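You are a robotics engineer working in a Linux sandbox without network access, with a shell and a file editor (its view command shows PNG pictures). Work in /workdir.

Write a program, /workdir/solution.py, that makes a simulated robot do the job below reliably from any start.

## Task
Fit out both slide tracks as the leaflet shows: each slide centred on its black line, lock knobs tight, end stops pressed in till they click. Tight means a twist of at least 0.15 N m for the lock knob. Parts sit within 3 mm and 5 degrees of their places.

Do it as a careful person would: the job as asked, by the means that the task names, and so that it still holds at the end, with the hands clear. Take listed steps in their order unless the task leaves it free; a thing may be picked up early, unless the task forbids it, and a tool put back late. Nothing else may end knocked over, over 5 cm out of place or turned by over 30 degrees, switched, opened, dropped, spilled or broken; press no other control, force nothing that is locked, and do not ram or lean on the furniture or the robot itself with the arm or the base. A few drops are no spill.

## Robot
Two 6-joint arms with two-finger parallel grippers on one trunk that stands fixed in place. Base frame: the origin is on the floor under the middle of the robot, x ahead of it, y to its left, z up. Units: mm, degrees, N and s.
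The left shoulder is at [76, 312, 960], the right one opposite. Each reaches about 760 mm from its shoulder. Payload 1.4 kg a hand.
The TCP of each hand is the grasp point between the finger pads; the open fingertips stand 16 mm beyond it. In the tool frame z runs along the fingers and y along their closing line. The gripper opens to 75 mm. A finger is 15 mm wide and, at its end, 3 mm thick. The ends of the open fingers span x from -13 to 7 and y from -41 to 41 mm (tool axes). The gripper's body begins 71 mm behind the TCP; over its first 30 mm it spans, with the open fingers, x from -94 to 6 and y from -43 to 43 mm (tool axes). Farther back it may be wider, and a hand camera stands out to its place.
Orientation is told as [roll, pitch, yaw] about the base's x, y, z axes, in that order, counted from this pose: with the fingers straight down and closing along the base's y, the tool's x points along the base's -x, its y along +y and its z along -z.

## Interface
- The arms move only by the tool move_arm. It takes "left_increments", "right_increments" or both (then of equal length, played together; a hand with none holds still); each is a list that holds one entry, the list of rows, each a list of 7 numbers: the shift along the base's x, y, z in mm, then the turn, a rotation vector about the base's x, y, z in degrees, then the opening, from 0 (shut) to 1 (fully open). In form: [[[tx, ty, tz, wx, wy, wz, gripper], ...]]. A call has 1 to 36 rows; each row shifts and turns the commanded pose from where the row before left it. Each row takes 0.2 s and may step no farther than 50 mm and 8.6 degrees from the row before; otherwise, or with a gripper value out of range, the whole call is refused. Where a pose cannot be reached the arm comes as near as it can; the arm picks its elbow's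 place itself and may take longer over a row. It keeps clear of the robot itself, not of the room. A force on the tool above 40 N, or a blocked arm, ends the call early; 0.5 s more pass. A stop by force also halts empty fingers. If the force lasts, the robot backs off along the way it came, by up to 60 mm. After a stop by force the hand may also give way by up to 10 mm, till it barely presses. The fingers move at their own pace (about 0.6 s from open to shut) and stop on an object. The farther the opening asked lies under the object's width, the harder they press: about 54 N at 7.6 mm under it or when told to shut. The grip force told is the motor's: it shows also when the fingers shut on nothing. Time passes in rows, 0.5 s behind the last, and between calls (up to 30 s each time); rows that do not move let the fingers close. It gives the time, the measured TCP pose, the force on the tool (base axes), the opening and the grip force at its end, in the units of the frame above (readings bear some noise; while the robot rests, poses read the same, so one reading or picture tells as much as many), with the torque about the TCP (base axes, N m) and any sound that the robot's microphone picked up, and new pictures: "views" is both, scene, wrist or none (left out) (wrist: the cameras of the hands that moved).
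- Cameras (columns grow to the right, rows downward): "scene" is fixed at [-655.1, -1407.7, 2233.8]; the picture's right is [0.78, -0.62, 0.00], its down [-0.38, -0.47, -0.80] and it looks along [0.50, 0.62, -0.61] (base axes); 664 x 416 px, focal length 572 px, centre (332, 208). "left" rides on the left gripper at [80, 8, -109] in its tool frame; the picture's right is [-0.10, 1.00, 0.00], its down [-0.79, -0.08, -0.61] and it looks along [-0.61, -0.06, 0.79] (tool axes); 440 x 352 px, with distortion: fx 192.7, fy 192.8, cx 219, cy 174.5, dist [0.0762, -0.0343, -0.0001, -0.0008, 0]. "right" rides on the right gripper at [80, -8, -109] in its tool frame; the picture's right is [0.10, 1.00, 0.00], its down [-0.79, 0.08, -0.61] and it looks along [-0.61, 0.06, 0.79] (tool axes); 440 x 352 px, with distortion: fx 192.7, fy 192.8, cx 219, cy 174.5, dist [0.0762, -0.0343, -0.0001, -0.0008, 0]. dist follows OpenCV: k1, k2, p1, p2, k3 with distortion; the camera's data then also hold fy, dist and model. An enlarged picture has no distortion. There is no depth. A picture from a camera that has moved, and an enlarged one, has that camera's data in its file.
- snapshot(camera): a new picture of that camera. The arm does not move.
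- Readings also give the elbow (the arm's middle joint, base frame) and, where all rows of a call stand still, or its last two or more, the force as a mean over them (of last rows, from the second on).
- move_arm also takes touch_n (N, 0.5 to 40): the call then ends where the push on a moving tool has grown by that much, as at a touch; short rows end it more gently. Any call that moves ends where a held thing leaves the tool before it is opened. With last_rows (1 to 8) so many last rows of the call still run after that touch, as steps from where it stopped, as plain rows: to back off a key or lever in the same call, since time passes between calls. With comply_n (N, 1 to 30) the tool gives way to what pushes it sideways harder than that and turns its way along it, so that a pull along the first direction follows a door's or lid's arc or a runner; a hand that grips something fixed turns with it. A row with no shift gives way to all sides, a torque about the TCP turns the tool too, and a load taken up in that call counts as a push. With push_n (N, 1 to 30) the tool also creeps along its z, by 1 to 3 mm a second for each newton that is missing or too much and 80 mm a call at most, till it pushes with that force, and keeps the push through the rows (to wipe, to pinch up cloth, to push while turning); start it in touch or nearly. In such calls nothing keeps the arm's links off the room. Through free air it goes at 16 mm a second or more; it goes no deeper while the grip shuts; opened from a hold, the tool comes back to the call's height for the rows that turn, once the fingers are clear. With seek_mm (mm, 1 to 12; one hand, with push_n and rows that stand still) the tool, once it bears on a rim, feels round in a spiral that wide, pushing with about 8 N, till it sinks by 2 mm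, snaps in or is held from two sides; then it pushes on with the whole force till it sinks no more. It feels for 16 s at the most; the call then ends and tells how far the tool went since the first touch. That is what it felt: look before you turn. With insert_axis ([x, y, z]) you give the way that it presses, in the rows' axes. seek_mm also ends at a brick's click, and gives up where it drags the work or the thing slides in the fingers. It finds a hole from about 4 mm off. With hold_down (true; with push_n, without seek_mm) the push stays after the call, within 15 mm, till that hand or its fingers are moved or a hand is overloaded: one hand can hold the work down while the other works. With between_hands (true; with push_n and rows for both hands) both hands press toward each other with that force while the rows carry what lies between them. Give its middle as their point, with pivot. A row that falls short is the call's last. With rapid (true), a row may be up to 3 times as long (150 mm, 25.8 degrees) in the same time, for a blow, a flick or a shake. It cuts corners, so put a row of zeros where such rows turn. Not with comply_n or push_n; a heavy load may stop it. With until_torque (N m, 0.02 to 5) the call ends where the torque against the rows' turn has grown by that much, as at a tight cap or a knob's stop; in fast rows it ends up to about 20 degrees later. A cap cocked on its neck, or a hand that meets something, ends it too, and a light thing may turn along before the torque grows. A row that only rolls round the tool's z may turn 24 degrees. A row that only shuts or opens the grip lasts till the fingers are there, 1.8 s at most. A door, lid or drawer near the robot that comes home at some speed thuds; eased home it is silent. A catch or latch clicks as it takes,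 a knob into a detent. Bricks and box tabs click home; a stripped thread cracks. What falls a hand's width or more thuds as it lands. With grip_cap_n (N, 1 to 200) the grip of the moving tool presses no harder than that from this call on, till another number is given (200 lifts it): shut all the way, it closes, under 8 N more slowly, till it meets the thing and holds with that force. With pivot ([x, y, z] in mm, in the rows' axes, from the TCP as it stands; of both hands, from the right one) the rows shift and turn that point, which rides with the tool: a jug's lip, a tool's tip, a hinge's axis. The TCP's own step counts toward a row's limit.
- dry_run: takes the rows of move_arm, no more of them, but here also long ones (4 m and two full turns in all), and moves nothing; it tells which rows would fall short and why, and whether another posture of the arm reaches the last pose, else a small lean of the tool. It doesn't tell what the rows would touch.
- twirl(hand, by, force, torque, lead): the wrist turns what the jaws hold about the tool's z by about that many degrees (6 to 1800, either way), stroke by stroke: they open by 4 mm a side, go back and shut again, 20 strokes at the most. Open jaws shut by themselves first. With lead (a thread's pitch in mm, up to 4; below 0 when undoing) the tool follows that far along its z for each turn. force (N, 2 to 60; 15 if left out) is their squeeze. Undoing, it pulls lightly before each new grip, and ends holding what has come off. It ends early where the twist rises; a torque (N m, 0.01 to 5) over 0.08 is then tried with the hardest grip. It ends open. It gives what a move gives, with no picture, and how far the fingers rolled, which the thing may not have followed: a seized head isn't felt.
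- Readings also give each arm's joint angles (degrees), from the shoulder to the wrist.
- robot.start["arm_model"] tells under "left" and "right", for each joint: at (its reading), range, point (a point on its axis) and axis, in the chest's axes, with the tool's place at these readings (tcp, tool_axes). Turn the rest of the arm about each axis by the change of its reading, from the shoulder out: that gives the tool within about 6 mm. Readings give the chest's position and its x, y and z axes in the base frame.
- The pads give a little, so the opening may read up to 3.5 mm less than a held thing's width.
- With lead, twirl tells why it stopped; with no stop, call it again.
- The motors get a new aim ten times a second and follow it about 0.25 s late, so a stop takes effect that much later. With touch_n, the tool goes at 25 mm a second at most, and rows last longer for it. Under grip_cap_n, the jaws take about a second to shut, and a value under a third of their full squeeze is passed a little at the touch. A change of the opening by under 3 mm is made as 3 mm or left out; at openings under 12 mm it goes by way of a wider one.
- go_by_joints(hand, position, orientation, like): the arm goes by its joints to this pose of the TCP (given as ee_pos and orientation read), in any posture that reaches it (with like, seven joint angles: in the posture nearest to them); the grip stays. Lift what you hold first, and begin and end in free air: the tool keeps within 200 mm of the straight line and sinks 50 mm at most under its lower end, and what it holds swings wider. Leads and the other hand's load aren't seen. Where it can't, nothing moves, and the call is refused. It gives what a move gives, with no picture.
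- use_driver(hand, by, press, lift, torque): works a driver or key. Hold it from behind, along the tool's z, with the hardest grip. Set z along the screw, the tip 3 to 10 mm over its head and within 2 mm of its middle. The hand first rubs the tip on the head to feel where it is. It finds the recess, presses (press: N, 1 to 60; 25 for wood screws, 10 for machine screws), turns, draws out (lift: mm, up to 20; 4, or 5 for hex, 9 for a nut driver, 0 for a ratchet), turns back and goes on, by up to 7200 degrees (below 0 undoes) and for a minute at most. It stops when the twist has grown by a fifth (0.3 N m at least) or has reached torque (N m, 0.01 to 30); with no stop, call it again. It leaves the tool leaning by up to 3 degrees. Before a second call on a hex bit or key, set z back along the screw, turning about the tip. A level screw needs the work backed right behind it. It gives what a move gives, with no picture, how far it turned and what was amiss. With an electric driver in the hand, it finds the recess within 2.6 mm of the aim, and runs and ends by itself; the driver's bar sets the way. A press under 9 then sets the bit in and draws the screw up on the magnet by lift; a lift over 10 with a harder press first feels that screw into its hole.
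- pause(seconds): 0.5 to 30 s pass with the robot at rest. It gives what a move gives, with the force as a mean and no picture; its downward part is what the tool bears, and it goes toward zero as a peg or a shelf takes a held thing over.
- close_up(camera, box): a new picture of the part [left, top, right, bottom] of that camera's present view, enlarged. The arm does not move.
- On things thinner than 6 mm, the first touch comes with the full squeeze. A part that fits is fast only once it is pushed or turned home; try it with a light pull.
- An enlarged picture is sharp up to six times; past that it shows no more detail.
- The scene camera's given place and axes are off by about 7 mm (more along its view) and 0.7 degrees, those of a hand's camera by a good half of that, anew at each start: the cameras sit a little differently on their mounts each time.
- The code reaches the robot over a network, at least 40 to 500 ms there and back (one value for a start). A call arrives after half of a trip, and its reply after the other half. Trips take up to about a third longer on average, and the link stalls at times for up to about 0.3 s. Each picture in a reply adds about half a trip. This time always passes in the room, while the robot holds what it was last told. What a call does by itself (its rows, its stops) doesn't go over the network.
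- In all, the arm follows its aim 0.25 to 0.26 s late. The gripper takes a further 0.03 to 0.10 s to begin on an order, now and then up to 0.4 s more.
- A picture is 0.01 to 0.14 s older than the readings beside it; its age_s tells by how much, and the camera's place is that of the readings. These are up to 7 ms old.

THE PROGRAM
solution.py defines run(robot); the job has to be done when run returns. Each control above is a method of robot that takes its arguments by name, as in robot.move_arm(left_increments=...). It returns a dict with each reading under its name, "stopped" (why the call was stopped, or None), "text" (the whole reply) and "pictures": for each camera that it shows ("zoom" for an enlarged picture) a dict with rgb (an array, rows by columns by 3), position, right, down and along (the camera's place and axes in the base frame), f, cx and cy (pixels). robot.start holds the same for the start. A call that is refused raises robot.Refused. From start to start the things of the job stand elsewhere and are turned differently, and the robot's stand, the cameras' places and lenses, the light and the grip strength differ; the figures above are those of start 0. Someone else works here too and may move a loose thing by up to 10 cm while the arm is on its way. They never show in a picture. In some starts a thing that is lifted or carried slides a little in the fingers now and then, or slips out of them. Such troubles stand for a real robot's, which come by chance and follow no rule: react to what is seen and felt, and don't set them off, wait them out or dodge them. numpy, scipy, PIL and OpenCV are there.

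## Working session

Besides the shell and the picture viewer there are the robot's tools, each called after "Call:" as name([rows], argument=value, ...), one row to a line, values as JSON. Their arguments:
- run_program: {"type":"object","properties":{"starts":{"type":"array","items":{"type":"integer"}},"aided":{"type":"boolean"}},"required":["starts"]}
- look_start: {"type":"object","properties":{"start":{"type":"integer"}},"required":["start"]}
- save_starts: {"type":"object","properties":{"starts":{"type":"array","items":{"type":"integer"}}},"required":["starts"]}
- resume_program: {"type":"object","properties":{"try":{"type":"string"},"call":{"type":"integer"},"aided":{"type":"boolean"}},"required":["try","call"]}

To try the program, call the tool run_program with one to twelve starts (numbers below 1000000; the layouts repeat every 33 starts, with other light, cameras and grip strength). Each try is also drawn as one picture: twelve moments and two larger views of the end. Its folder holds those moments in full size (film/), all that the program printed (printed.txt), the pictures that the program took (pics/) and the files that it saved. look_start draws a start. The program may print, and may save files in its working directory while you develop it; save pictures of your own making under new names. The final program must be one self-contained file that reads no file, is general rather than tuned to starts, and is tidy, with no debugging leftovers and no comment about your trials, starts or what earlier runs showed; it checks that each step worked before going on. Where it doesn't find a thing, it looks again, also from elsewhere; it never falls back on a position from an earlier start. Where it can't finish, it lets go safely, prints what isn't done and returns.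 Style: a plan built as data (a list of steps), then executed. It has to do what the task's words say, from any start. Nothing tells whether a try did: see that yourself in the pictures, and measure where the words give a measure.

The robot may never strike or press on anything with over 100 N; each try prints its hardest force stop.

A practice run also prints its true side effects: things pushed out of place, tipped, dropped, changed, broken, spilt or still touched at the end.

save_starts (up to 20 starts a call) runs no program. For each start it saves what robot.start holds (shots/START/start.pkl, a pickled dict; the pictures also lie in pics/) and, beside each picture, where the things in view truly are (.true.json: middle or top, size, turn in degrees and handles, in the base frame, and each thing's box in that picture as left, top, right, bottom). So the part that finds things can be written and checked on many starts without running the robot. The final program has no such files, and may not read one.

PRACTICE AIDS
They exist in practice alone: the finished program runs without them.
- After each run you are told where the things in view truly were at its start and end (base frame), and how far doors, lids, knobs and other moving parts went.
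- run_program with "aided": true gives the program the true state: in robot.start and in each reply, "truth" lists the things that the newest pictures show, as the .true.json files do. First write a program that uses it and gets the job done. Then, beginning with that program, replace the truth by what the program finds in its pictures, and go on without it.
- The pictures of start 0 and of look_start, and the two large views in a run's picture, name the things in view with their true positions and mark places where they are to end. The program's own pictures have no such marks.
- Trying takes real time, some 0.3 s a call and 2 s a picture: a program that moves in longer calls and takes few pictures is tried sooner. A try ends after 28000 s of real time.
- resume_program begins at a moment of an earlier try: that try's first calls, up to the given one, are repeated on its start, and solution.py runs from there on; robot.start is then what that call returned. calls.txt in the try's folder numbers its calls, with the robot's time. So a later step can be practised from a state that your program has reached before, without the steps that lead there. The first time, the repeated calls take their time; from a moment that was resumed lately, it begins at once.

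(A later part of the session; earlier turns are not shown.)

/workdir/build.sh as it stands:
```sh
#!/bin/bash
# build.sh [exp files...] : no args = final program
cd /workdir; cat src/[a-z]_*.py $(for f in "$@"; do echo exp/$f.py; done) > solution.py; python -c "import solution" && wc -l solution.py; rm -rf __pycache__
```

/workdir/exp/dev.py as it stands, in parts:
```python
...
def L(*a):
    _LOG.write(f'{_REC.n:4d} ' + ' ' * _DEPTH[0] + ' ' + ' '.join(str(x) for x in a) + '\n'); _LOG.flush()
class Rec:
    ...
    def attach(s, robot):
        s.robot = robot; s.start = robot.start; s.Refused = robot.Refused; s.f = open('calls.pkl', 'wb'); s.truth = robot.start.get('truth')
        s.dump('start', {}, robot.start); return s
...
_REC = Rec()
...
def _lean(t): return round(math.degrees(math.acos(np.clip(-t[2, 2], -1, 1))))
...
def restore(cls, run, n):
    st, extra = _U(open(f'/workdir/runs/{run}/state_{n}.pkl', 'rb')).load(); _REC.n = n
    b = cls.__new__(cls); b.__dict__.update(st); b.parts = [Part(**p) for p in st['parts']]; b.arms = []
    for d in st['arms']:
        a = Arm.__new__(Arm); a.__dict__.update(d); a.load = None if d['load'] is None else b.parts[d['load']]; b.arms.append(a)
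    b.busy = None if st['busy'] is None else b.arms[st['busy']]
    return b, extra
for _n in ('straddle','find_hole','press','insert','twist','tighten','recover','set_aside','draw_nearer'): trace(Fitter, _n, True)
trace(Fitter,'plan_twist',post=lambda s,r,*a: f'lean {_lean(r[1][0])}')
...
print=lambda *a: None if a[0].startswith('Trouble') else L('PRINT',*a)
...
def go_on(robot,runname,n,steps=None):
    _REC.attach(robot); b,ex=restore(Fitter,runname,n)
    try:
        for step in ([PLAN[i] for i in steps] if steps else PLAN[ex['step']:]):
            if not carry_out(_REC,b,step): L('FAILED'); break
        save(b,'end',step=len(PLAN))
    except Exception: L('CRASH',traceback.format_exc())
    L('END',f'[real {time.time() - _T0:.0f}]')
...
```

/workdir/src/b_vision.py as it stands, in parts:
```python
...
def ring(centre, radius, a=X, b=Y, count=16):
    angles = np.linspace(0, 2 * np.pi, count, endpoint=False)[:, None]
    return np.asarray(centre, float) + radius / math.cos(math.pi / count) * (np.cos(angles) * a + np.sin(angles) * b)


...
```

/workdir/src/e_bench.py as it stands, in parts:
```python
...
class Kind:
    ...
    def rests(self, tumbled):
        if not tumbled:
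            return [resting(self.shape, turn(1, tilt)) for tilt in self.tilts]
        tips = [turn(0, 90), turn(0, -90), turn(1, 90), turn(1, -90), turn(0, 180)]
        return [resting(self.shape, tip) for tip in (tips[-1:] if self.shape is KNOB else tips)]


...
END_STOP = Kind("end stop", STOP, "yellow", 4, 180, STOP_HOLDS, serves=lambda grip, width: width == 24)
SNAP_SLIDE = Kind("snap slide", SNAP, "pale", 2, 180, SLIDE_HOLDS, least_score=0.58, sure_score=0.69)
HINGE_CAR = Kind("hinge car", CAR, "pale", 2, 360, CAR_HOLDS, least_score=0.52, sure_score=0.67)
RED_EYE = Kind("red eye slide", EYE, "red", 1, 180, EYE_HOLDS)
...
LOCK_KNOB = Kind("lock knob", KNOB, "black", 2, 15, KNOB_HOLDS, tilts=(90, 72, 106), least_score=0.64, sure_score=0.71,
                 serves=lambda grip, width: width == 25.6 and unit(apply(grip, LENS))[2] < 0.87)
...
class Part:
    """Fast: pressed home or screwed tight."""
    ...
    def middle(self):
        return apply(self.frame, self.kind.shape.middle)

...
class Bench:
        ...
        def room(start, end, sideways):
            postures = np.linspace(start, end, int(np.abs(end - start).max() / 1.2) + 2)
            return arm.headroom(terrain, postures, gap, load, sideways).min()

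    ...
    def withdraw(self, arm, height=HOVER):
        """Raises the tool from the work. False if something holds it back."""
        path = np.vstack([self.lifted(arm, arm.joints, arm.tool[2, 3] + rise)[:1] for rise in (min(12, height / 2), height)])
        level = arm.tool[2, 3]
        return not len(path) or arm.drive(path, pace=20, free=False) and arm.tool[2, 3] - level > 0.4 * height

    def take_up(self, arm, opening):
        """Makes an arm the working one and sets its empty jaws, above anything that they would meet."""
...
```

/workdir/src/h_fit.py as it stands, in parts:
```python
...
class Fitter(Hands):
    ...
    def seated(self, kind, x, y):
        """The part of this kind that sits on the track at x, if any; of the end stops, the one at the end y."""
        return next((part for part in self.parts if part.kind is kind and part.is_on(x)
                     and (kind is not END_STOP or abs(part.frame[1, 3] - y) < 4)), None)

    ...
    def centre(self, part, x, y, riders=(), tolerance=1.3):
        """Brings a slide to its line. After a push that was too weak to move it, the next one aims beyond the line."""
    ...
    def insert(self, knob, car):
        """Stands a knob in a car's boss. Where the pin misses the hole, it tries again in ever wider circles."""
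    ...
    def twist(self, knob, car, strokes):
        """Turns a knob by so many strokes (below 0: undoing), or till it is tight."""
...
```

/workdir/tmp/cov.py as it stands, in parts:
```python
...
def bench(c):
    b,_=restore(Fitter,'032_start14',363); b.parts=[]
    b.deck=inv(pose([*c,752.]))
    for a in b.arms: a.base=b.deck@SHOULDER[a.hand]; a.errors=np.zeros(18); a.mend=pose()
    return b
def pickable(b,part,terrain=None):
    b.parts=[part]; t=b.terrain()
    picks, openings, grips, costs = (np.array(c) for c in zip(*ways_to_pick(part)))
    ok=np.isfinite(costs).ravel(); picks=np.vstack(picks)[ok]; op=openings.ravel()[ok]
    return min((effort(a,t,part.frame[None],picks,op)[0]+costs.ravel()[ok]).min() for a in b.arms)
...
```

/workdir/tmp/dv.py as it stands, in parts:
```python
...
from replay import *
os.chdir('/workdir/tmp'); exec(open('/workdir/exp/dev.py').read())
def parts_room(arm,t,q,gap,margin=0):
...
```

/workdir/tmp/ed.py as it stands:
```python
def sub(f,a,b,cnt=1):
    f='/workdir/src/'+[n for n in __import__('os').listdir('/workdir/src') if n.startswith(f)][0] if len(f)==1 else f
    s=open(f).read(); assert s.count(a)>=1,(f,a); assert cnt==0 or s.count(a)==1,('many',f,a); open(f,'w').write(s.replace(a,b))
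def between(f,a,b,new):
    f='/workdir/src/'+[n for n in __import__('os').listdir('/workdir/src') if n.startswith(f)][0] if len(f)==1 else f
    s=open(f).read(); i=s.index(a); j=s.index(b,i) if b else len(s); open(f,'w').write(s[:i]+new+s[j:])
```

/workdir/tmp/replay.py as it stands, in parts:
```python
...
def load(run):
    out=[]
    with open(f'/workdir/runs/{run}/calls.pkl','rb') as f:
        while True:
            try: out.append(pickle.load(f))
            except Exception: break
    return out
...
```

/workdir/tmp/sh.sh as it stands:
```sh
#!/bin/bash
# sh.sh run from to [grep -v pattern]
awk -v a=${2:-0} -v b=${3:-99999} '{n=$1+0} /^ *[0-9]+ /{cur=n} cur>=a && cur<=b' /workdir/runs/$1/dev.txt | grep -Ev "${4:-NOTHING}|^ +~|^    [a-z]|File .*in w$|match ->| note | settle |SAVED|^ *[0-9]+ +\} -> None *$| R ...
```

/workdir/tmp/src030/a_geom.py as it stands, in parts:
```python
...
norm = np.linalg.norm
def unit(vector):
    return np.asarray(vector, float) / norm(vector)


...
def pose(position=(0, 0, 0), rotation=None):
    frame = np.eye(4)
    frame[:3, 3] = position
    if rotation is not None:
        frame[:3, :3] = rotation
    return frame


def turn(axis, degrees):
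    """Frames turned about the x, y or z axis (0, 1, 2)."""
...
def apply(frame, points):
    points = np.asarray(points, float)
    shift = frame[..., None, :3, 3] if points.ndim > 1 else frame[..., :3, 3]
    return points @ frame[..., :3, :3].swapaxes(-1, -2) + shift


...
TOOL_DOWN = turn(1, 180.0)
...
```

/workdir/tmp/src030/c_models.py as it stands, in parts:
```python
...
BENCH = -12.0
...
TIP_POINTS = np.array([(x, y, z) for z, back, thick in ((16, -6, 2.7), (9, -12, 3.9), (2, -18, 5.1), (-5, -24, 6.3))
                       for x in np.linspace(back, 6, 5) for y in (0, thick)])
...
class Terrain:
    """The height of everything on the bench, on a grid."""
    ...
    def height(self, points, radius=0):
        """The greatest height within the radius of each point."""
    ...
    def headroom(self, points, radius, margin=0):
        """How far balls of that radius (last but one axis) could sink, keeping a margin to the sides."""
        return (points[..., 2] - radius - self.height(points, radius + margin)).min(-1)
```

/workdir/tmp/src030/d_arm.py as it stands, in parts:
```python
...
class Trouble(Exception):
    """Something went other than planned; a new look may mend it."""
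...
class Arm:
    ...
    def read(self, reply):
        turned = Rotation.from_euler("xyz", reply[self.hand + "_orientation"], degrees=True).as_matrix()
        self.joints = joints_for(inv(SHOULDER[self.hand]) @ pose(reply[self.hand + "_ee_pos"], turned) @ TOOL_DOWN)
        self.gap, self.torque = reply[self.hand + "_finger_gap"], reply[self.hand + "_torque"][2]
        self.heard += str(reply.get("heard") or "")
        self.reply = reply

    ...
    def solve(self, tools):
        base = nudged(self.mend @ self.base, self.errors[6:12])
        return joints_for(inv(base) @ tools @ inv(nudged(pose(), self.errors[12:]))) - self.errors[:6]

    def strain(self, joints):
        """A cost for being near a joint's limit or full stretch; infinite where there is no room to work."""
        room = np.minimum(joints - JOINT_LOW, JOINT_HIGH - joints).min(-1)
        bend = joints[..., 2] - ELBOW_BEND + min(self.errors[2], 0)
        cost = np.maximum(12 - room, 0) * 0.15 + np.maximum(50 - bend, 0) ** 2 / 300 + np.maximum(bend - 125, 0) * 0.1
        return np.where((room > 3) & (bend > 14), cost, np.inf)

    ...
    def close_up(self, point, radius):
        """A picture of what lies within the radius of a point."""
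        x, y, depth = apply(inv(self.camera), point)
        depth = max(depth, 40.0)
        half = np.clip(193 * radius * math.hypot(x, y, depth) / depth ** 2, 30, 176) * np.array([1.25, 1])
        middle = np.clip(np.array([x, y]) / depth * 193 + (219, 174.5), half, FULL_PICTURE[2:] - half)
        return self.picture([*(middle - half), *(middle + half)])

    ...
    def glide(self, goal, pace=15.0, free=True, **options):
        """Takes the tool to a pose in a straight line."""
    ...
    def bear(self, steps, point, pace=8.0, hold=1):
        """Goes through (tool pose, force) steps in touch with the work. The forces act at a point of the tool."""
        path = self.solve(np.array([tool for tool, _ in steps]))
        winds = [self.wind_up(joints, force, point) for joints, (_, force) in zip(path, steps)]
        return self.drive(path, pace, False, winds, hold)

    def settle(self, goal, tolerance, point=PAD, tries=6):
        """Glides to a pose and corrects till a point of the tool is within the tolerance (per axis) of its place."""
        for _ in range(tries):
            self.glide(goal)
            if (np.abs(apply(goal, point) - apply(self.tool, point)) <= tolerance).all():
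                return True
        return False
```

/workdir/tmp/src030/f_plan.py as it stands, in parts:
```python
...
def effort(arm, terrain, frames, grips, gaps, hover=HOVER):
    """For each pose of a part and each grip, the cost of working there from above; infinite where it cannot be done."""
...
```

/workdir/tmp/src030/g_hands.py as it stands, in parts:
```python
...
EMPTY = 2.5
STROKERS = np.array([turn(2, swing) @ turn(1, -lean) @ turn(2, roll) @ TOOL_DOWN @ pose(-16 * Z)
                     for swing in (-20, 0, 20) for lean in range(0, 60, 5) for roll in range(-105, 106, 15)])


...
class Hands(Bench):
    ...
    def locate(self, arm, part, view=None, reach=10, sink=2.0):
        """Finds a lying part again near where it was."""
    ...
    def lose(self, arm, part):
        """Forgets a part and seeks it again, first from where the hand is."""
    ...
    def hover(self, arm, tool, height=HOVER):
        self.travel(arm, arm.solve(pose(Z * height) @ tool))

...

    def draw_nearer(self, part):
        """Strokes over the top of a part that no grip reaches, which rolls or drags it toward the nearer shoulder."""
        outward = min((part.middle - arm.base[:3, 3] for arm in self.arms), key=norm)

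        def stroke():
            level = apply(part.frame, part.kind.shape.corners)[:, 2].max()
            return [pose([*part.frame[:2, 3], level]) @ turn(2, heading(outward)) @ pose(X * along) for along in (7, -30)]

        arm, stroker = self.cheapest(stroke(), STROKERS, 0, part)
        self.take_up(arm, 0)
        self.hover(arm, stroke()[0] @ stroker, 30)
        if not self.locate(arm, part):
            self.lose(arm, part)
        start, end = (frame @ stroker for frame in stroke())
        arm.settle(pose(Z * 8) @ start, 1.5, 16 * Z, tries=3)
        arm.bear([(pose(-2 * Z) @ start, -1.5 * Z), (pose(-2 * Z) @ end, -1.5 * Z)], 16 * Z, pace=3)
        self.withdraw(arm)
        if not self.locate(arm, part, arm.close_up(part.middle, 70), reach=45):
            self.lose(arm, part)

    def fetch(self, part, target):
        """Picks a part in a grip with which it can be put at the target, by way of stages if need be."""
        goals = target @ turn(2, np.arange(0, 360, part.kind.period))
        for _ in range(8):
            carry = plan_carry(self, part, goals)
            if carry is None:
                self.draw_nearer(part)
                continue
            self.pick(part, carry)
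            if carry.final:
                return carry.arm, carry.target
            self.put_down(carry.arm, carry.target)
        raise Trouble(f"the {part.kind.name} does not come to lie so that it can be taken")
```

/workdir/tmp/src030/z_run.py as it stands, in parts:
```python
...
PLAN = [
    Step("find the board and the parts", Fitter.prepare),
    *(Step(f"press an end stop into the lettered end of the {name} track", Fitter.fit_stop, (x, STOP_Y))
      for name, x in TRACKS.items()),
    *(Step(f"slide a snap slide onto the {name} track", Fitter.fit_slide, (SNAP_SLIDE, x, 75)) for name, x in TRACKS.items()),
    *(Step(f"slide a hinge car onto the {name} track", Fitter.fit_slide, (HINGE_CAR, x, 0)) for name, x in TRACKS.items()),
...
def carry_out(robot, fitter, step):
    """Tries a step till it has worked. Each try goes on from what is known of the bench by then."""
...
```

```bash
cd /workdir && grep -E "^ *3(7[2-9]|8[0-7]) " runs/032_start14/dev.txt | grep -v "match\|identify.*None" | cut -c1-100; python tmp/replay.py 032_start14 2 1.0 386 387
```

```text
 372     drive -> True r t720.6 n1 q[  4.  36.  72.  68. -12. -29.] dq[ 0.19  0.11 -0.12  0.55  0.16
 373     note right Fit(0.78,998,[250.6  28.5 432.7][ -69.8 -140.9  -62.2]) False -> None mend at to
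 384     drive -> True r t773.5 n1 q[  0.  46.  55.  71. -10.   8.] dq[ 0.03  0.39 -0.9   0.84  0.38
 385     note right Fit(0.85,335,[ 331.5 -191.7  250.8][-108.  -100.9  -49. ]) False -> None mend at
 387     identify right View [ 188. -528.    4.] True -> <hinge car [ 174.4 -521.   -11.1][ -0.    0
 387    } -> None 
 387    survey left True [ 172.3 -424.4   10.4] { [real 1368]
 387    } -> None 
 387   lose RAISED Replan('the hinge car was not where it had been')
 387  pick RAISED Replan('the hinge car was not where it had been')
 387  TROUBLE Replan('the hinge car was not where it had been') 
 387  PLAN none <hinge car [ 174.4 -521.   -11.1][ -0.    0.  -50.9]>
 387  draw_nearer <hinge car [ 174.4 -521.   -11.1][ -0.    0.  -50.9]> { [real 1369]
 387   cheapest RAISED Trouble('the hinge car is out of reach')
 387  draw_nearer RAISED Trouble('the hinge car is out of reach')
 387  TROUBLE Trouble('the hinge car is out of reach') 
 387  recover  { [real 1369]
```

View /workdir/tmp/p.png

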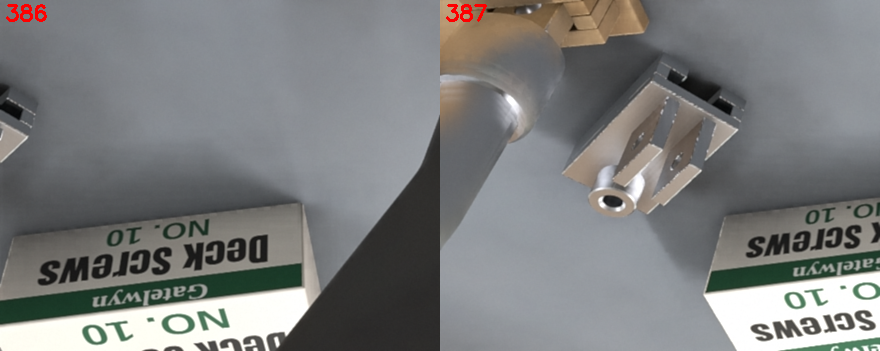

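```bash
cd /workdir && python - <<'E'
exec(open('/workdir/tmp/ed.py').read())
sub('g','''STROKERS = np.array([turn(2, swing) @ turn(1, -lean) @ turn(2, roll) @ TOOL_DOWN @ pose(-16 * Z)
                     for swing in (-20, 0, 20) for lean in range(0, 60, 5) for roll in range(-105, 106, 15)])
''','')
open('/workdir/src/f_plan.py','a').write('''

RAKES = np.array([turn(2, swing) @ turn(1, -lean) @ turn(2, roll - swing) @ TOOL_DOWN @ pose(-16 * Z)
                  for swing in range(0, 360, 20) for lean in range(10, 61, 10) for roll in range(0, 360, 30)])
RAKE_LENGTH = 40.0


def plan_rake(bench, part):
    """The arm, its first pose and the level way for a stroke of the shut fingertips that takes a part to more room.

    The tips go down behind some edge of the part if they can, or else just bear on its top.
    """
    terrain, cleared, corners = bench.terrain(), bench.terrain([part]), apply(part.frame, part.kind.shape.corners)
    summit = np.array([*part.middle[:2], corners[:, 2].max()])
    homeward = unit([-60 - summit[0], math.copysign(340, summit[1]) - summit[1], 0])
    best = (np.inf, None)
    for arm, way in itertools.product(bench.arms, ring((0, 0, 0), 1, count=16)):
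        swept = corners + way * np.linspace(10, RAKE_LENGTH, 4)[:, None, None]
        if way @ homeward < 0.3 or (cleared.height(swept, 3) > np.maximum(swept[..., 2], cleared.height(corners, 3)) + 1).any():
            continue
        tools = pose(summit) @ RAKES
        tools = tools[np.isfinite(arm.strain(arm.solve(pose(-way * 5) @ tools)))]
        if not len(tools):
            continue
        tools = np.vstack([pose(-way * back) @ tools for back in np.arange(-part.kind.radius, part.kind.radius + 10, 6)])
        tools = tools[np.isfinite(arm.strain(arm.solve(tools)) + arm.strain(arm.solve(pose(way * RAKE_LENGTH) @ tools)))]
        if not len(tools):
            continue
        here, ahead, free = (arm.headroom(ground, arm.solve(pose(way * along) @ tools), 0, margin=2)
                             for ground, along in ((terrain, 0), (terrain, 10), (cleared, RAKE_LENGTH / 2)))
        sink = np.minimum(here, free - 2)
        tools = tools - np.multiply.outer(sink, pose(Z) - pose())
        costs = np.max([effort(arm, cleared, pose(way * along)[None], tools, 0, 20)[0] for along in (0, RAKE_LENGTH)], axis=0)
        costs += np.where((sink - ahead > 4) | (here < free - 4) & (here < 0) & (here > -6), 0, np.inf)
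        costs += np.interp(sink - ahead, (3, 10), (8, 0)) - 5 * way @ homeward
        if costs.min() < best[0]:
            best = (costs.min(), (arm, tools[costs.argmin()], way * RAKE_LENGTH, (sink - ahead)[costs.argmin()] <= 4))
    if best[1] is None:
        raise Trouble(f"the {part.kind.name} is out of reach")
    return best[1]
''')
between('g','    def draw_nearer(','    def fetch(','''    def rake(self, part):
        """Drags or rolls a part that no grip reaches a little way toward the open bench."""
        arm, start, way, on_top = plan_rake(self, part)
        before, pressure = part.middle, -2.0 * on_top * Z
        self.take_up(arm, 0)
        self.hover(arm, start, 30)
        if not self.locate(arm, part):
            self.lose(arm, part)
        if norm(part.middle - before) > 8:
            return
        start = pose((part.middle - before) * [1, 1, 0] + 2 * pressure) @ start
        arm.settle(pose(Z * 14) @ start, 1.5, 16 * Z, tries=3)
        arm.bear([(pose(share * way) @ start, pressure) for share in (0, 0.5, 1)], 16 * Z, pace=3)
        arm.glide(pose(0.9 * way) @ start, free=False)
        self.withdraw(arm)
        part.frame = pose(0.6 * way) @ part.frame
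        if not self.locate(arm, part, arm.close_up(part.middle, 70), reach=30):
            self.lose(arm, part)

''')
sub('g','self.draw_nearer(part)','self.rake(part)')
sub('exp/dev.py',"'draw_nearer'","'rake'")
E
sed -n 1,30p src/a_geom.py | grep -n "def pose" -A8; cat > tmp/rk.py <<'E'
__name__='x'; exec(open('/workdir/tmp/cov.py').read())
rng=np.random.default_rng(int(sys.argv[1]))
R={'hood':lambda:((460,100),(rng.uniform(150,220),rng.uniform(-540,-480))),
   'far':lambda:((560,0),(rng.uniform(150,230),rng.uniform(230,400)*rng.choice([-1,1]))),
   'leaf':lambda:((510,0),(rng.uniform(110,230),rng.uniform(200,260)*rng.choice([-1,1])))}
ks=[SNAP_SLIDE,HINGE_CAR,RED_EYE] if sys.argv[1]=='0' else [LOCK_KNOB,END_STOP]
for k in ks:
    for n,g in R.items():
        c0=0
        for _ in range(200):
            c,p=g(); b=bench(c); f=pose([*p,BENCH])@turn(2,rng.uniform(0,360))@k.rests(False)[0]
            if (b.terrain().height(apply(f,k.shape.corners),6)>BENCH).any(): continue
            part=Part(k,f)
            if np.isfinite(pickable(b,part)): continue
            t=time.time(); r=min(norm((part.middle-a.base[:3,3])[:2]) for a in b.arms)
            try:
                arm,tool,way,top=plan_rake(b,part); o=f'lean {_lean(tool)} tip {(apply(tool,16*Z)-part.middle*[1,1,0]).round()} way {way[:2].round()} top {top}'
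                o+=f' then {pickable(b,Part(k,pose(way*.8)@f)):.0f}'
            except Trouble: o='NONE'
            P(k.name[:5],n,np.round(p),round(r),o,f'{time.time()-t:.0f}s',flush=True); c0+=1
            if c0>=3: break
E
export OMP_NUM_THREADS=1; (python tmp/rk.py 0 > tmp/o1.txt 2>&1 & python tmp/rk.py 1 > tmp/o2.txt 2>&1; wait); cat tmp/o1.txt tmp/o2.txt | sed -E 's/ +/ /g;s/\.( |\])/\1/g'
```

```text
snap hood [ 195 -524] 607 lean 30 tip [-19 19 138] way [-29 29] top False then inf 1s
snap hood [ 151 -491] 559 lean 30 tip [ 16 -16 110] way [-29 29] top False then 6 2s
snap hood [ 210 -538] 625 lean 60 tip [-10 10 76] way [-29 29] top False then inf 1s
snap far [ 204 -340] 705 lean 60 tip [ 9 -4 30] way [-38 16] top False then 6 1s
snap far [ 208 -319] 708 lean 60 tip [ 11 -26 3] way [-16 38] top False then 7 1s
snap far [177 256] 678 lean 50 tip [15 -6 12] way [-38 16] top False then 2 1s
snap leaf [197 256] 649 lean 40 tip [34 0 1] way [-41 0] top False then 14 1s
snap leaf [181 251] 633 lean 40 tip [34 0 1] way [-41 0] top False then 4 1s
snap leaf [194 257] 646 lean 50 tip [15 -6 11] way [-38 16] top False then 3 1s
hinge hood [ 190 -528] 604 lean 40 tip [-9 22 99] way [-16 38] top False then 5 1s
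hinge hood [ 187 -535] 602 lean 60 tip [ 0 6 38] way [ 0 41] top True then inf 1s
hinge hood [ 201 -535] 616 lean 60 tip [ 9 -23 40] way [-16 38] top False then inf 1s
hinge far [ 223 -311] 723 lean 60 tip [ 9 -9 21] way [-29 29] top False then 7 1s
hinge far [ 221 -364] 724 lean 60 tip [ 9 -23 17] way [-16 38] top False then 10 1s
hinge far [ 217 -362] 720 lean 60 tip [ 22 -22 18] way [-29 29] top False then 8 0s
red e hood [ 213 -539] 629 lean 40 tip [-14 14 107] way [-29 29] top False then inf 2s
red e hood [ 188 -518] 600 lean 30 tip [-18 18 138] way [-29 29] top False then inf 1s
red e hood [ 193 -535] 608 lean 30 tip [-10 23 125] way [-16 38] top False then 17 1s
red e far [ 225 -240] 727 lean 60 tip [-18 -7 32] way [-38 -16] top True then 2 0s
red e far [219 260] 720 lean 50 tip [ 5 2 33] way [-38 -16] top False then inf 0s
red e far [ 227 -354] 729 lean 60 tip [-10 23 72] way [-16 38] top False then 4 1s
red e leaf [217 252] 669 lean 50 tip [22 -9 25] way [-38 16] top False then 4 1s
red e leaf [213 243] 666 lean 40 tip [18 0 23] way [-41 0] top False then inf 1s
lock hood [ 186 -483] 592 lean 40 tip [ 17 -17 3] way [-29 29] top False then 1 2s
lock hood [ 182 -532] 597 lean 30 tip [-10 23 138] way [-16 38] top False then inf 1s
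lock hood [ 164 -524] 578 lean 60 tip [ 0 13 14] way [ 0 41] top True then 8 1s
lock far [ 224 -371] 727 lean 50 tip [-10 23 -5] way [-16 38] top False then 24 1s
lock far [180 284] 680 lean 50 tip [ 28 -12 5] way [-38 16] top False then 2 1s
lock far [ 190 -233] 694 lean 50 tip [ 5 2 17] way [-38 -16] top True then 3 1s
lock leaf [ 221 -240] 674 lean 50 tip [11 5 10] way [-38 -16] top False then 7 1s
lock leaf [209 256] 661 lean 50 tip [18 0 8] way [-41 0] top False then 19 1s
lock leaf [202 257] 654 lean 60 tip [ 17 -17 8] way [-29 29] top False then 11 1s
end s hood [ 174 -535] 590 lean 60 tip [ 0 24 17] way [ 0 41] top True then inf 1s
end s hood [ 176 -506] 586 lean 30 tip [ -4 4 138] way [-29 29] top False then 13 2s
end s hood [ 180 -540] 597 lean 30 tip [ -7 17 138] way [-16 38] top False then inf 1s
end s far [ 211 -257] 712 lean 60 tip [-17 7 18] way [-38 16] top False then inf 1s
end s far [ 214 -381] 719 lean 60 tip [-5 2 43] way [-38 16] top False then 9 1s
end s far [170 249] 672 lean 50 tip [31 0 8] way [-41 0] top False then 2 1s
end s leaf [ 224 -248] 676 lean 50 tip [11 -5 36] way [-38 16] top False then inf 1s
end s leaf [215 252] 666 lean 60 tip [ 28 -12 12] way [-38 16] top False then 2 1s
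end s leaf [195 252] 647 lean 50 tip [ 9 -23 10] way [-16 38] top False then 1 1s
```

```bash
cd /workdir && python - <<'E'
s=open('/workdir/src/f_plan.py').read()
s=s[:s.index('def plan_rake(')]+'''def plan_rake(bench, part):
    """The best stroke of the shut fingertips that takes a part toward the open bench: (arm, first pose, way, on top).

    The tips go down behind some edge of the part if they can, or else just bear on its top.
    """
    kind, corners = part.kind, apply(part.frame, part.kind.shape.corners)
    terrain, cleared, alone = bench.terrain(), bench.terrain([part]), Terrain([(kind.shape, part.frame)])
    summit = np.array([*part.middle[:2], corners[:, 2].max()])
    homeward = unit([-60 - summit[0], math.copysign(340, summit[1]) - summit[1], 0])
    least, best = np.inf, None
    for arm, way in itertools.product(bench.arms, ring((0, 0, 0), RAKE_LENGTH, count=16)):
        swept = corners + way * np.linspace(0, 1, 5)[:, None, None]
        ground = cleared.height(swept, 3)
        if unit(way) @ homeward < 0.3 or (ground > np.maximum(swept[..., 2], ground[0]) + 1).any():
            continue
        tools = np.vstack([pose(summit - unit(way) * back) @ RAKES for back in np.arange(-kind.radius, kind.radius + 10, 5)])
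        tools = tools[np.isfinite(arm.strain(arm.solve(tools)) + arm.strain(arm.solve(pose(way) @ tools)))]
        if not len(tools):
            continue
        sink = np.minimum(arm.headroom(terrain, arm.solve(tools), 0, margin=2),
                          arm.headroom(cleared, arm.solve(pose(way / 2) @ tools), 0, margin=2) - 2)
        tools[:, 2, 3] -= sink
        over, ahead = (alone.headroom(apply(pose(share * way) @ tools, TIP_POINTS[:10]), 2) for share in (0, 0.25))
        costs = np.max([effort(arm, cleared, pose(share * way)[None], tools, 0, 20)[0] for share in (0, 1)], axis=0)
        costs += np.where(ahead < -3, np.interp(-ahead, (3, 10), (4, 0)), np.where(np.maximum(over, ahead) < 0.5, 8, np.inf))
        costs -= 5 * unit(way) @ homeward
        if costs.min() < least:
            least, best = costs.min(), (arm, tools[costs.argmin()], way, ahead[costs.argmin()] >= -3)
    if best is None:
        raise Trouble(f"the {kind.name} is out of reach")
    return best
'''
open('/workdir/src/f_plan.py','w').write(s)
E
export OMP_NUM_THREADS=1; (python tmp/rk.py 0 > tmp/o1.txt 2>&1 & python tmp/rk.py 1 > tmp/o2.txt 2>&1; wait); cat tmp/o1.txt tmp/o2.txt | sed -E 's/ +/ /g;s/\.( |\])/\1/g'
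```

```text
snap hood [ 195 -524] 607 lean 60 tip [ 13 -13 16] way [-29 29] top False then inf 2s
snap hood [ 151 -491] 559 lean 50 tip [ 24 -24 5] way [-29 29] top False then 6 3s
snap hood [ 210 -538] 625 lean 60 tip [ 13 -13 15] way [-29 29] top False then inf 2s
snap far [ 204 -340] 705 lean 60 tip [19 0 12] way [-41 0] top False then 6 1s
snap far [ 208 -319] 708 lean 60 tip [19 0 12] way [-41 0] top False then 3 1s
snap far [177 256] 678 lean 50 tip [ 10 -10 12] way [-29 29] top False then 2 2s
snap leaf [197 256] 649 lean 40 tip [17 -7 10] way [-38 16] top False then 2 1s
snap leaf [181 251] 633 lean 40 tip [34 0 1] way [-41 0] top False then 4 3s
snap leaf [194 257] 646 lean 40 tip [17 -7 10] way [-38 16] top False then 3 2s
hinge hood [ 190 -528] 604 lean 60 tip [ 9 -22 31] way [-16 38] top False then 5 2s
hinge hood [ 187 -535] 602 lean 60 tip [ 0 2 39] way [ 0 41] top True then inf 1s
hinge hood [ 201 -535] 616 lean 60 tip [ 9 -22 40] way [-16 38] top True then inf 1s
hinge far [ 223 -311] 723 lean 60 tip [ 13 -13 21] way [-29 29] top False then 7 2s
hinge far [ 221 -364] 724 lean 60 tip [ 9 -22 17] way [-16 38] top False then 10 1s
hinge far [ 217 -362] 720 lean 60 tip [ 16 -16 21] way [-29 29] top False then 8 2s
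red e hood [ 213 -539] 629 lean 60 tip [ 5 -13 32] way [-16 38] top False then inf 2s
red e hood [ 188 -518] 600 lean 60 tip [ 7 -18 31] way [-16 38] top False then 4 2s
red e hood [ 193 -535] 608 lean 60 tip [ 2 -4 32] way [-16 38] top True then 17 1s
red e far [ 225 -240] 727 lean 60 tip [-5 -2 33] way [-38 -16] top True then 2 1s
red e far [219 260] 720 lean 60 tip [29 0 27] way [-41 0] top False then 3 1s
red e far [ 227 -354] 729 lean 60 tip [19 0 27] way [-41 0] top False then 2 1s
red e leaf [217 252] 669 lean 60 tip [19 0 29] way [-41 0] top False then 10 1s
red e leaf [213 243] 666 lean 50 tip [19 0 25] way [-41 0] top False then inf 1s
lock hood [ 186 -483] 592 lean 50 tip [ 28 -12 11] way [-38 16] top False then 6 3s
lock hood [ 182 -532] 597 lean 60 tip [-4 9 20] way [-16 38] top True then inf 1s
lock hood [ 164 -524] 578 lean 50 tip [ 0 4 10] way [ 0 41] top True then 8 1s
lock far [ 224 -371] 727 lean 60 tip [10 4 12] way [-38 -16] top False then 9 1s
lock far [180 284] 680 lean 50 tip [ 22 -22 10] way [-29 29] top False then 2 2s
lock far [ 190 -233] 694 lean 60 tip [-4 0 12] way [-41 0] top True then inf 1s
lock leaf [ 221 -240] 674 lean 60 tip [ 5 2 14] way [-38 -16] top False then 7 1s
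lock leaf [209 256] 661 lean 50 tip [21 0 4] way [-41 0] top False then 19 1s
lock leaf [202 257] 654 lean 60 tip [ 24 -10 11] way [-38 16] top False then 2 1s
end s hood [ 174 -535] 590 lean 60 tip [ 0 4 18] way [ 0 41] top True then inf 1s
end s hood [ 176 -506] 586 lean 60 tip [ 19 -19 14] way [-29 29] top False then 13 2s
end s hood [ 180 -540] 597 lean 60 tip [-3 8 18] way [-16 38] top True then inf 1s
end s far [ 211 -257] 712 lean 60 tip [ 22 -22 10] way [-29 29] top False then inf 1s
end s far [ 214 -381] 719 lean 60 tip [-9 0 16] way [-41 0] top True then 8 1s
end s far [170 249] 672 lean 50 tip [20 -8 12] way [-38 16] top False then 2 2s
end s leaf [ 224 -248] 676 lean 60 tip [ 29 -12 11] way [-38 16] top False then inf 1s
end s leaf [215 252] 666 lean 60 tip [ 29 -12 12] way [-38 16] top False then 2 1s
end s leaf [195 252] 647 lean 40 tip [31 0 6] way [-41 0] top False then inf 2s
```

```bash
cd /workdir && python - <<'E'
exec(open('/workdir/tmp/ed.py').read())
sub('f','''(arm, first pose, way, on top).''','''(arm, first pose, way).''')
sub('f','''(arm, tools[costs.argmin()], way, ahead[costs.argmin()] >= -3)''','''(arm, tools[costs.argmin()], way)''')
sub('g','''        arm, start, way, on_top = plan_rake(self, part)
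        before, pressure = part.middle, -2.0 * on_top * Z
''','''        arm, start, way = plan_rake(self, part)
        before = part.middle
''')
sub('g','''[1, 1, 0] + 2 * pressure) @ start''','''[1, 1, 0] - 3.5 * Z) @ start''')
sub('g','''@ start, pressure) for share''','''@ start, -1.5 * Z) for share''')
E
cat > exp/t1.py <<'E'
def run(robot):
    s=os.getcwd()
    n={14:363,19:399}
    k=14 if robot.start['time_s']<790 and abs(robot.start['time_s']-T14)<5 else 19
    go_on(robot,f'032_start{k}',n[k],steps=[6])
E
python - <<'E'
import sys; sys.path.insert(0,'/workdir/tmp')
from replay import *
print(load('032_start14')[363][3]['time_s'],load('032_start19')[399][3]['time_s'])
E
cat > exp/t1.py <<'E'
def run(robot): go_on(robot,'032_start14',363,steps=[6])
E
./build.sh dev t1
```

```text
2230 solution.pyTraceback (most recent call last):
  File "<stdin>", line 3, in <module>
KeyError: 'time_s'
```

Call:
resume_program(try="032_start14", call=363, aided=true)

```text
start 14: the program ran to its end; ended at 917 s after 99 calls; force stops 0; side effects: none; picture: runs/033_start14/film.png
truly, at the start (base frame, mm): snap slide middle [427.0, -195.0, 752.0], turned 40.0 degrees; hinge car middle [604.0, -240.0, 762.0], turned -172.0 degrees; eye slide middle [410.0, -281.0, 760.0], turned 133.0 degrees; snap slide middle [296.0, -259.0, 752.0], turned 29.0 degrees; hinge car middle [633.0, -324.0, 762.0], turned -48.0 degrees; eye slide middle [505.0, -192.0, 760.0], turned 163.0 degrees; lock knob middle [578.0, 466.0, 752.0], turned -49.0 degrees; lock knob middle [599.0, 391.0, 752.0], turned 132.0 degrees; end stop middle [321.0, 318.0, 751.0], turned 95.0 degrees; end stop middle [352.0, 488.0, 751.0], turned 33.0 degrees; end stop middle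 [472.0, 361.0, 751.0], turned -90.0 degrees; end stop middle [496.0, 523.0, 751.0], turned -141.0 degrees; hood bow middle [440.0, -429.0, 836.0], turned 0.0 degrees; hood bow middle [440.0, -501.0, 836.0], turned 0.0 degrees; teak pad middle [440.0, -570.0, 750.0], turned -90.0 degrees; thumb nut middle [278.0, -650.0, 750.0], turned -90.0 degrees
truly, at the end (base frame, mm): snap slide middle [509.0, 176.0, 764.0], turned 90.0 degrees; hinge car middle [508.0, 100.0, 774.0], turned -90.0 degrees; snap slide middle [412.0, 176.0, 764.0], turned 90.0 degrees; hinge car middle [412.0, 100.0, 774.0], turned -90.0 degrees; eye slide middle [505.0, -192.0, 760.0], turned 163.0 degrees; lock knob middle [578.0, 466.0, 752.0], turned -49.0 degrees; lock knob middle [599.0, 391.0, 752.0], turned 132.0 degrees; end stop middle [412.0, 228.0, 764.0], turned 90.0 degrees; end stop middle [352.0, 488.0, 751.0], turned 33.0 degrees; end stop middle [508.0, 228.0, 764.0], turned -91.0 degrees; end stop middle [496.0, 523.0, 751.0], turned -141.0 degrees; slide track leaflet middle [694.0, 105.0, 873.0], turned -91.0 degrees
```

```bash
cd /workdir && W=160 bash tmp/sh.sh 033_start14 363 470 "drive|identify.*None|grip" | head -30
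```

```text
 363 STEP slide a hinge car onto the starboard track 
 363 PLAN <hinge car [172.3 -424.4 -11.8][0 0 -48.1]> right w 34.0 o 48 lean 30 > 30 to [60 -370 -12][0 0 -80] False 7.4s
 363 pick <hinge car [172.3 -424.4 -11.8][0 0 -48.1]> Carry { 
 366 loc right False <hinge car [172.3 -424.4 -11.8][0 0 -48.1]> last 0.24/399 TRUTH d[-3.7 96.6 0.4] yaw -51.0 tilt 0
 370 survey right True [172.3 -424.4 10.4] { 
 387 identify right View [184 -524 4] True -> <hinge car [174.3 -521.1 -10.5][0 0 -50.9]> last 0.28/345 TRUTH d[-1.7 -0.1 1.6] yaw -51.0 tilt 0
 387 survey left True [172.3 -424.4 10.4] { 
 387 TROUBLE Replan('the hinge car was not where it had been') 
 387 PLAN none <hinge car [174.3 -521.1 -10.5][0 0 -50.9]>
 387 rake <hinge car [174.3 -521.1 -10.5][0 0 -50.9]> { 
 389 loc right True <hinge car [177.5 -519.4 -10.6][0 0 -50.2]> last 0.77/403 TRUTH d[1.5 1.6 1.5] yaw -51.0 tilt 0
 396 loc right True <hinge car [155.5 -500.5 -8.7][0 0 -49.6]> last 0.85/474 TRUTH d[0.5 -0.5 3.4] yaw -50.0 tilt 0
 396 PLAN <hinge car [155.5 -500.5 -8.7][0 0 -49.6]> right w 19.0 o 41 lean 15 > 15 to [-48 -197 0][0 0 -90] True 6.5s
 396 pick <hinge car [155.5 -500.5 -8.7][0 0 -49.6]> Carry { 
 399 loc right True <hinge car [157.2 -502.6 -9.8][0 0 -50.1]> last 0.81/363 TRUTH d[2.2 -2.6 2.3] yaw -50.0 tilt 0
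 404 see_load right otherwise=([4.2 -6.1 46.4][-171.6 36.5 -22.6],[5.1 -3.1 46.6][-176 18.5 -23.2]) -> True [8.2 0.4 47.5][178.2 0.2 21.6] -> [144.9 -504.7 23.5
 404 put_down right [-48 -197 0][0 0 -90] tolerance=1.20 { 
 407 see_load right View -> True [7.9 0.3 47.6][178.3 0.2 22.2] -> [-47.4 -192.5 24.4][1.1 0.6 -90.2] last 0.88/345 TRUTH d[0.5 0.1 0.6] yaw -90.0 tilt 2
 416 loc right True <hinge car [-48.4 -195.4 0.6][0 0 -89.8]> last 0.88/371 TRUTH d[-0.4 0.6 0.8] yaw -90.0 tilt 0
 416 enter <hinge car [-48.4 -195.4 0.6][0 0 -89.8]> -48.00 { 
 416 cheapest -> (right,[-33.4 0 23.4][121 -121 -12.7]) lean 12
 420 loc right True <hinge car [-48.5 -195.7 -0.3][0 0 -89.9]> last 0.81/497 TRUTH d[-0.5 0.3 -0.1] yaw -90.0 tilt 0
 430 loc right True <hinge car [-47.9 -79.2 0][0 0 -90.2]> last 0.80/481 TRUTH d[0.1 -0.2 0.2] yaw -90.0 tilt 0
 430 } -> True 
 430 push <hinge car [-47.9 -79.2 0][0 0 -90.2]> -48.00 0 () { 
 430 plan_push <hinge car [-47.9 -79.2 0][0 0 -90.2]> -48.00 0 () -> (right,[0 -4.5 31.4][-110.4 110.4 29.6],70.00,0.00) lean 30
 434 loc right True <hinge car [-47.2 -79 -0.6][0 0 -90.7]> last 0.79/388 TRUTH d[0.8 0 -0.4] yaw -90.0 tilt 0
 440 loc right True <hinge car [-47.7 -14.3 -0.2][0 0 -89.9]> last 0.79/373 TRUTH d[0.3 -0.3 -0.1] yaw -90.0 tilt 0
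 444 loc right True <hinge car [-47.1 -13.9 -0.6][0 0 -90.4]> last 0.73/390 TRUTH d[-0.1 0.1 -0.5] yaw -90.0 tilt 0
 444 } -> True 
```

```bash
cd /workdir && W=160 bash tmp/sh.sh 033_start14 434 470 "identify.*None|grip" | head -30; python tmp/ent.py 032 | tail -12
```

```text
 434 loc right True <hinge car [-47.2 -79 -0.6][0 0 -90.7]> last 0.79/388 TRUTH d[0.8 0 -0.4] yaw -90.0 tilt 0
 435 dr r dp[-1 0.9 -0.1] at[-53.5 -78.2 45.2] F[-0.1, -0.5, 1.4] gap69.6
 436 dr r dp[0.4 0.1 0.2] at[-52.1 -78.9 31.6] F[0.2, 0.3, 1.2] gap69.6
 437 dr r dp[-3.1 -10.7 -0.5] at[-55.6 -47 30.9] F[-1.7, -3.3, 1.2] gap69.6
 438 dr r dp[-1.5 -8.1 2.6] at[-54 -4.9 33.9] F[-2.0, -4.3, 0.9] gap69.8
 440 loc right True <hinge car [-47.7 -14.3 -0.2][0 0 -89.9]> last 0.79/373 TRUTH d[0.3 -0.3 -0.1] yaw -90.0 tilt 0
 441 dr r dp[0.4 5.6 4.5] at[-52.1 -8.6 35.9] F[-1.8, 0.7, 1.5] gap69.6
 442 dr r dp[-1.7 -0.5 -0.7] at[-53.8 -9.1 80.2] F[0.6, 0.6, -2.1] gap69.6
 444 loc right True <hinge car [-47.1 -13.9 -0.6][0 0 -90.4]> last 0.73/390 TRUTH d[-0.1 0.1 -0.5] yaw -90.0 tilt 0
 444 } -> True 
 444 push <hinge car [-47.1 -13.9 -0.6][0 0 -90.4]> -48.00 0 () { 
 444 plan_push <hinge car [-47.1 -13.9 -0.6][0 0 -90.4]> -48.00 0 () -> (right,[0 -4.5 31.4][-110.4 110.4 29.6],70.00,0.00) lean 30
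 445 dr r dp[-2.4 2.2 0.1] at[-54.9 -11.7 67.4] F[-0.2, 0.4, 0.7] gap69.6
 447 loc right True <hinge car [-46.5 -13.8 -0.9][0 0 -90.2]> last 0.78/387 TRUTH d[0.5 0.2 -0.7] yaw -90.0 tilt 0
 448 dr r dp[-0.5 0.9 -0.3] at[-53 -13 45.1] F[-1.0, 0.1, 1.0] gap69.6
 449 dr r dp[-1.6 -1.2 -2.3] at[-54.1 -15 29] F[-2.8, -2.7, 1.5] gap69.6
 450 dr r dp[0.6 2.7 1.9] at[-51.9 -11.1 33.2] F[-0.8, -1.2, -1.3] gap69.6
 451 dr r dp[-0.4 0.2 -1.5] at[-52.9 -13.6 29.9] F[1.7, 3.0, 0.1] gap69.6
 452 dr r dp[-1.4 -1 -1.2] at[-53.9 -14.9 30.2] F[-1.2, 0.1, -2.0] gap69.6
 453 dr r dp[-1.6 -5 -1.3] at[-54.1 -1.8 30] F[-3.2, -3.9, 0.8] gap69.6
 455 loc right True <hinge car [-47.9 -8.4 -0.2][0 0 -90.7]> last 0.75/382 TRUTH d[0.1 -0.4 0] yaw -90.0 tilt 0
 456 dr r dp[-2 -4.5 -1.1] at[-54.5 6.2 30.3] F[0.6, -1.3, -0.6] gap69.6
 458 loc right True <hinge car [-47.8 -0.6 -0.2][0 0 -90.5]> last 0.78/374 TRUTH d[0.2 -0.6 0] yaw -90.0 tilt 0
 459 dr r dp[-0.8 1.1 0.6] at[-53.3 0.5 32] F[3.9, 5.8, -0.8] gap69.6
 460 dr r dp[-1.4 0 -0.5] at[-54.7 0.4 76.6] F[0.7, 0.4, -1.2] gap69.6
 462 loc right True <hinge car [-46.7 -0.3 -0.8][0 0 -90.6]> last 0.77/388 TRUTH d[1.3 -0.3 -0.7] yaw -90.0 tilt 0
 462 } -> True 
 462 END 
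5 275 snap r 12 seen+0.1 true+1 y-182 yaw+0 (0,-0,0) (-0,-1,-1) (-0,-1,-1) seen-0.5 true+0 y-83 yaw+0 True
5 324 hing r 14 seen-2.9 true-3 y-199 yaw+0 (1,1,2) (0,-4,-0) (0,-2,-1) seen+0.0 true+0 y-78 yaw-1 True
5 387 hing r 12 seen-1.9 true-2 y-194 yaw+0 (1,0,0) (2,-1,0) (3,-45,-3) (3,-6,-1) (-1,-44,-3) (4,-6,-0) (-1,-44,-4) (5,0,1) (0,-1,0) seen-0.2 true+0 y-78 yaw-1 True
5 446 red  r 14 seen+1.7 true+1 y-180 yaw+0 (-2,1,-2) (3,0,2) (-1,1,-1) (0,-0,-0) (1,-18,-2) (2,-3,-2) (-0,-18,-3) (1,-3,-3) (-2,-19,-4) (2,-4,-2) (-4,-18,-4) seen+4.9 true+4 y-166 yaw+3 False
5 488 red  r 14 seen-0.4 true-1 y-182 yaw+0 (1,-0,1) (1,0,0) (1,-0,-0) seen+0.2 true+0 y-85 yaw-2 True
5 535 gree r 12 seen-1.2 true-1 y-181 yaw+0 (-0,-0,-1) (-0,-2,-1) (3,-19,-3) (2,-2,-2) (3,-0,1) seen-0.3 true+0 y-86 yaw+0 True
6 184 snap r 19 seen-1.1 true-1 y-180 yaw+0 (0,-0,1) (-1,-0,-0) (-1,-1,0) seen+0.1 true+1 y-96 yaw+0 True
6 240 snap r 12 seen-0.9 true+0 y-181 yaw+0 (-1,1,-1) (-2,1,-0) (-1,1,0) seen-0.5 true+0 y-86 yaw+0 True
6 307 hing r 19 seen+1.0 true+1 y-197 yaw+0 (-0,-1,-1) (2,-2,-1) (-0,-4,-1) seen+0.6 true+0 y-77 yaw-1 True
6 370 hing r 12 seen-0.9 true-1 y-195 yaw+0 (1,1,2) (-0,-3,-0) (-1,-3,0) seen+0.4 true+1 y-79 yaw+0 True
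6 436 red  r 19 seen-2.6 true-3 y-182 yaw-2 (0,2,2) (-0,1,-0) (-1,1,0) seen-0.3 true+0 y-85 yaw-2 True
6 481 gree r 12 seen-0.9 true-1 y-179 yaw+0 (-0,0,-1) (-2,-0,-2) (-2,-0,-2) seen+0.0 true+0 y-84 yaw+0 True
```

```bash
cd /workdir && grep SAVED runs/032_start10/dev.txt | tail -2; N=$(grep SAVED runs/032_start10/dev.txt | tail -1 | awk '{print $1}'); cat > exp/t1.py <<E
def run(robot):
    _REC.attach(robot); b,ex=restore(Fitter,'032_start10',$N)
    try:
        carry_out(_REC,b,PLAN[10])
        car=b.seated(HINGE_CAR,-48,0); knob=b.seated(LOCK_KNOB,-48,0)
        b.twist(knob,car,-1); b.centre(car,-48,-22,[knob],3)
        carry_out(_REC,b,PLAN[10])
    except Exception: L('CRASH',traceback.format_exc())
E
./build.sh dev t1
```

```text
 501  SAVED before step [real 1545]
 669  SAVED before step [real 2039]
2237 solution.py
```

Call:
resume_program(try="032_start10", call=669, aided=true)

```text
start 10: the program ran to its end; ended at 2220 s after 334 calls; force stops 0; side effects: none; picture: runs/034_start10/film.png
truly, at the start (base frame, mm): snap slide middle [665.0, -144.0, 752.0], turned 137.0 degrees; hinge car middle [357.0, 120.0, 762.0], turned -85.0 degrees; eye slide middle [536.0, -351.0, 760.0], turned 147.0 degrees; snap slide middle [486.0, -203.0, 752.0], turned -141.0 degrees; hinge car middle [414.0, -223.0, 762.0], turned 47.0 degrees; eye slide middle [642.0, -288.0, 760.0], turned 87.0 degrees; lock knob middle [463.0, 514.0, 752.0], turned -146.0 degrees; lock knob middle [545.0, 409.0, 752.0], turned -174.0 degrees; end stop middle [376.0, 335.0, 751.0], turned 89.0 degrees; end stop middle [411.0, 438.0, 751.0], turned -118.0 degrees; end stop middle [635.0, 377.0, 751.0], turned 66.0 degrees; end stop middle [535.0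, 528.0, 751.0], turned 65.0 degrees; hood bow middle [490.0, -429.0, 836.0], turned 0.0 degrees; hood bow middle [490.0, -501.0, 836.0], turned 0.0 degrees; thumb nut middle [328.0, -650.0, 750.0], turned -90.0 degrees; teak pad middle [490.0, -570.0, 750.0], turned -90.0 degrees
truly, at the end (base frame, mm): snap slide middle [558.0, 175.0, 764.0], turned 90.0 degrees; hinge car middle [462.0, 99.0, 774.0], turned -91.0 degrees; eye slide middle [462.0, 25.0, 772.0], turned -90.0 degrees; snap slide middle [462.0, 175.0, 764.0], turned -90.0 degrees; hinge car middle [558.0, 100.0, 774.0], turned -91.0 degrees; eye slide middle [559.0, 26.0, 772.0], turned 90.0 degrees; lock knob middle [462.0, 80.0, 792.0], turned 52.0 degrees; lock knob middle [558.0, 81.0, 792.0], turned 129.0 degrees; end stop middle [462.0, 228.0, 764.0], turned 90.0 degrees; end stop middle [411.0, 438.0, 751.0], turned -118.0 degrees; end stop middle [558.0, 228.0, 764.0], turned 91.0 degrees; end stop middle [535.0, 528.0, 751.0], turned 65.0 degrees; slide track leaflet middle [741.0, 114.0, 873.0], turned -90.0 degrees; hood bow middle [490.0, -429.0, 836.0], turned 0.0 degrees; hood bow middle [490.0, -501.0, 836.0], turned 0.0 degrees; thumb nut middle [328.0, -650.0, 750.0], turned -90.0 degrees
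```

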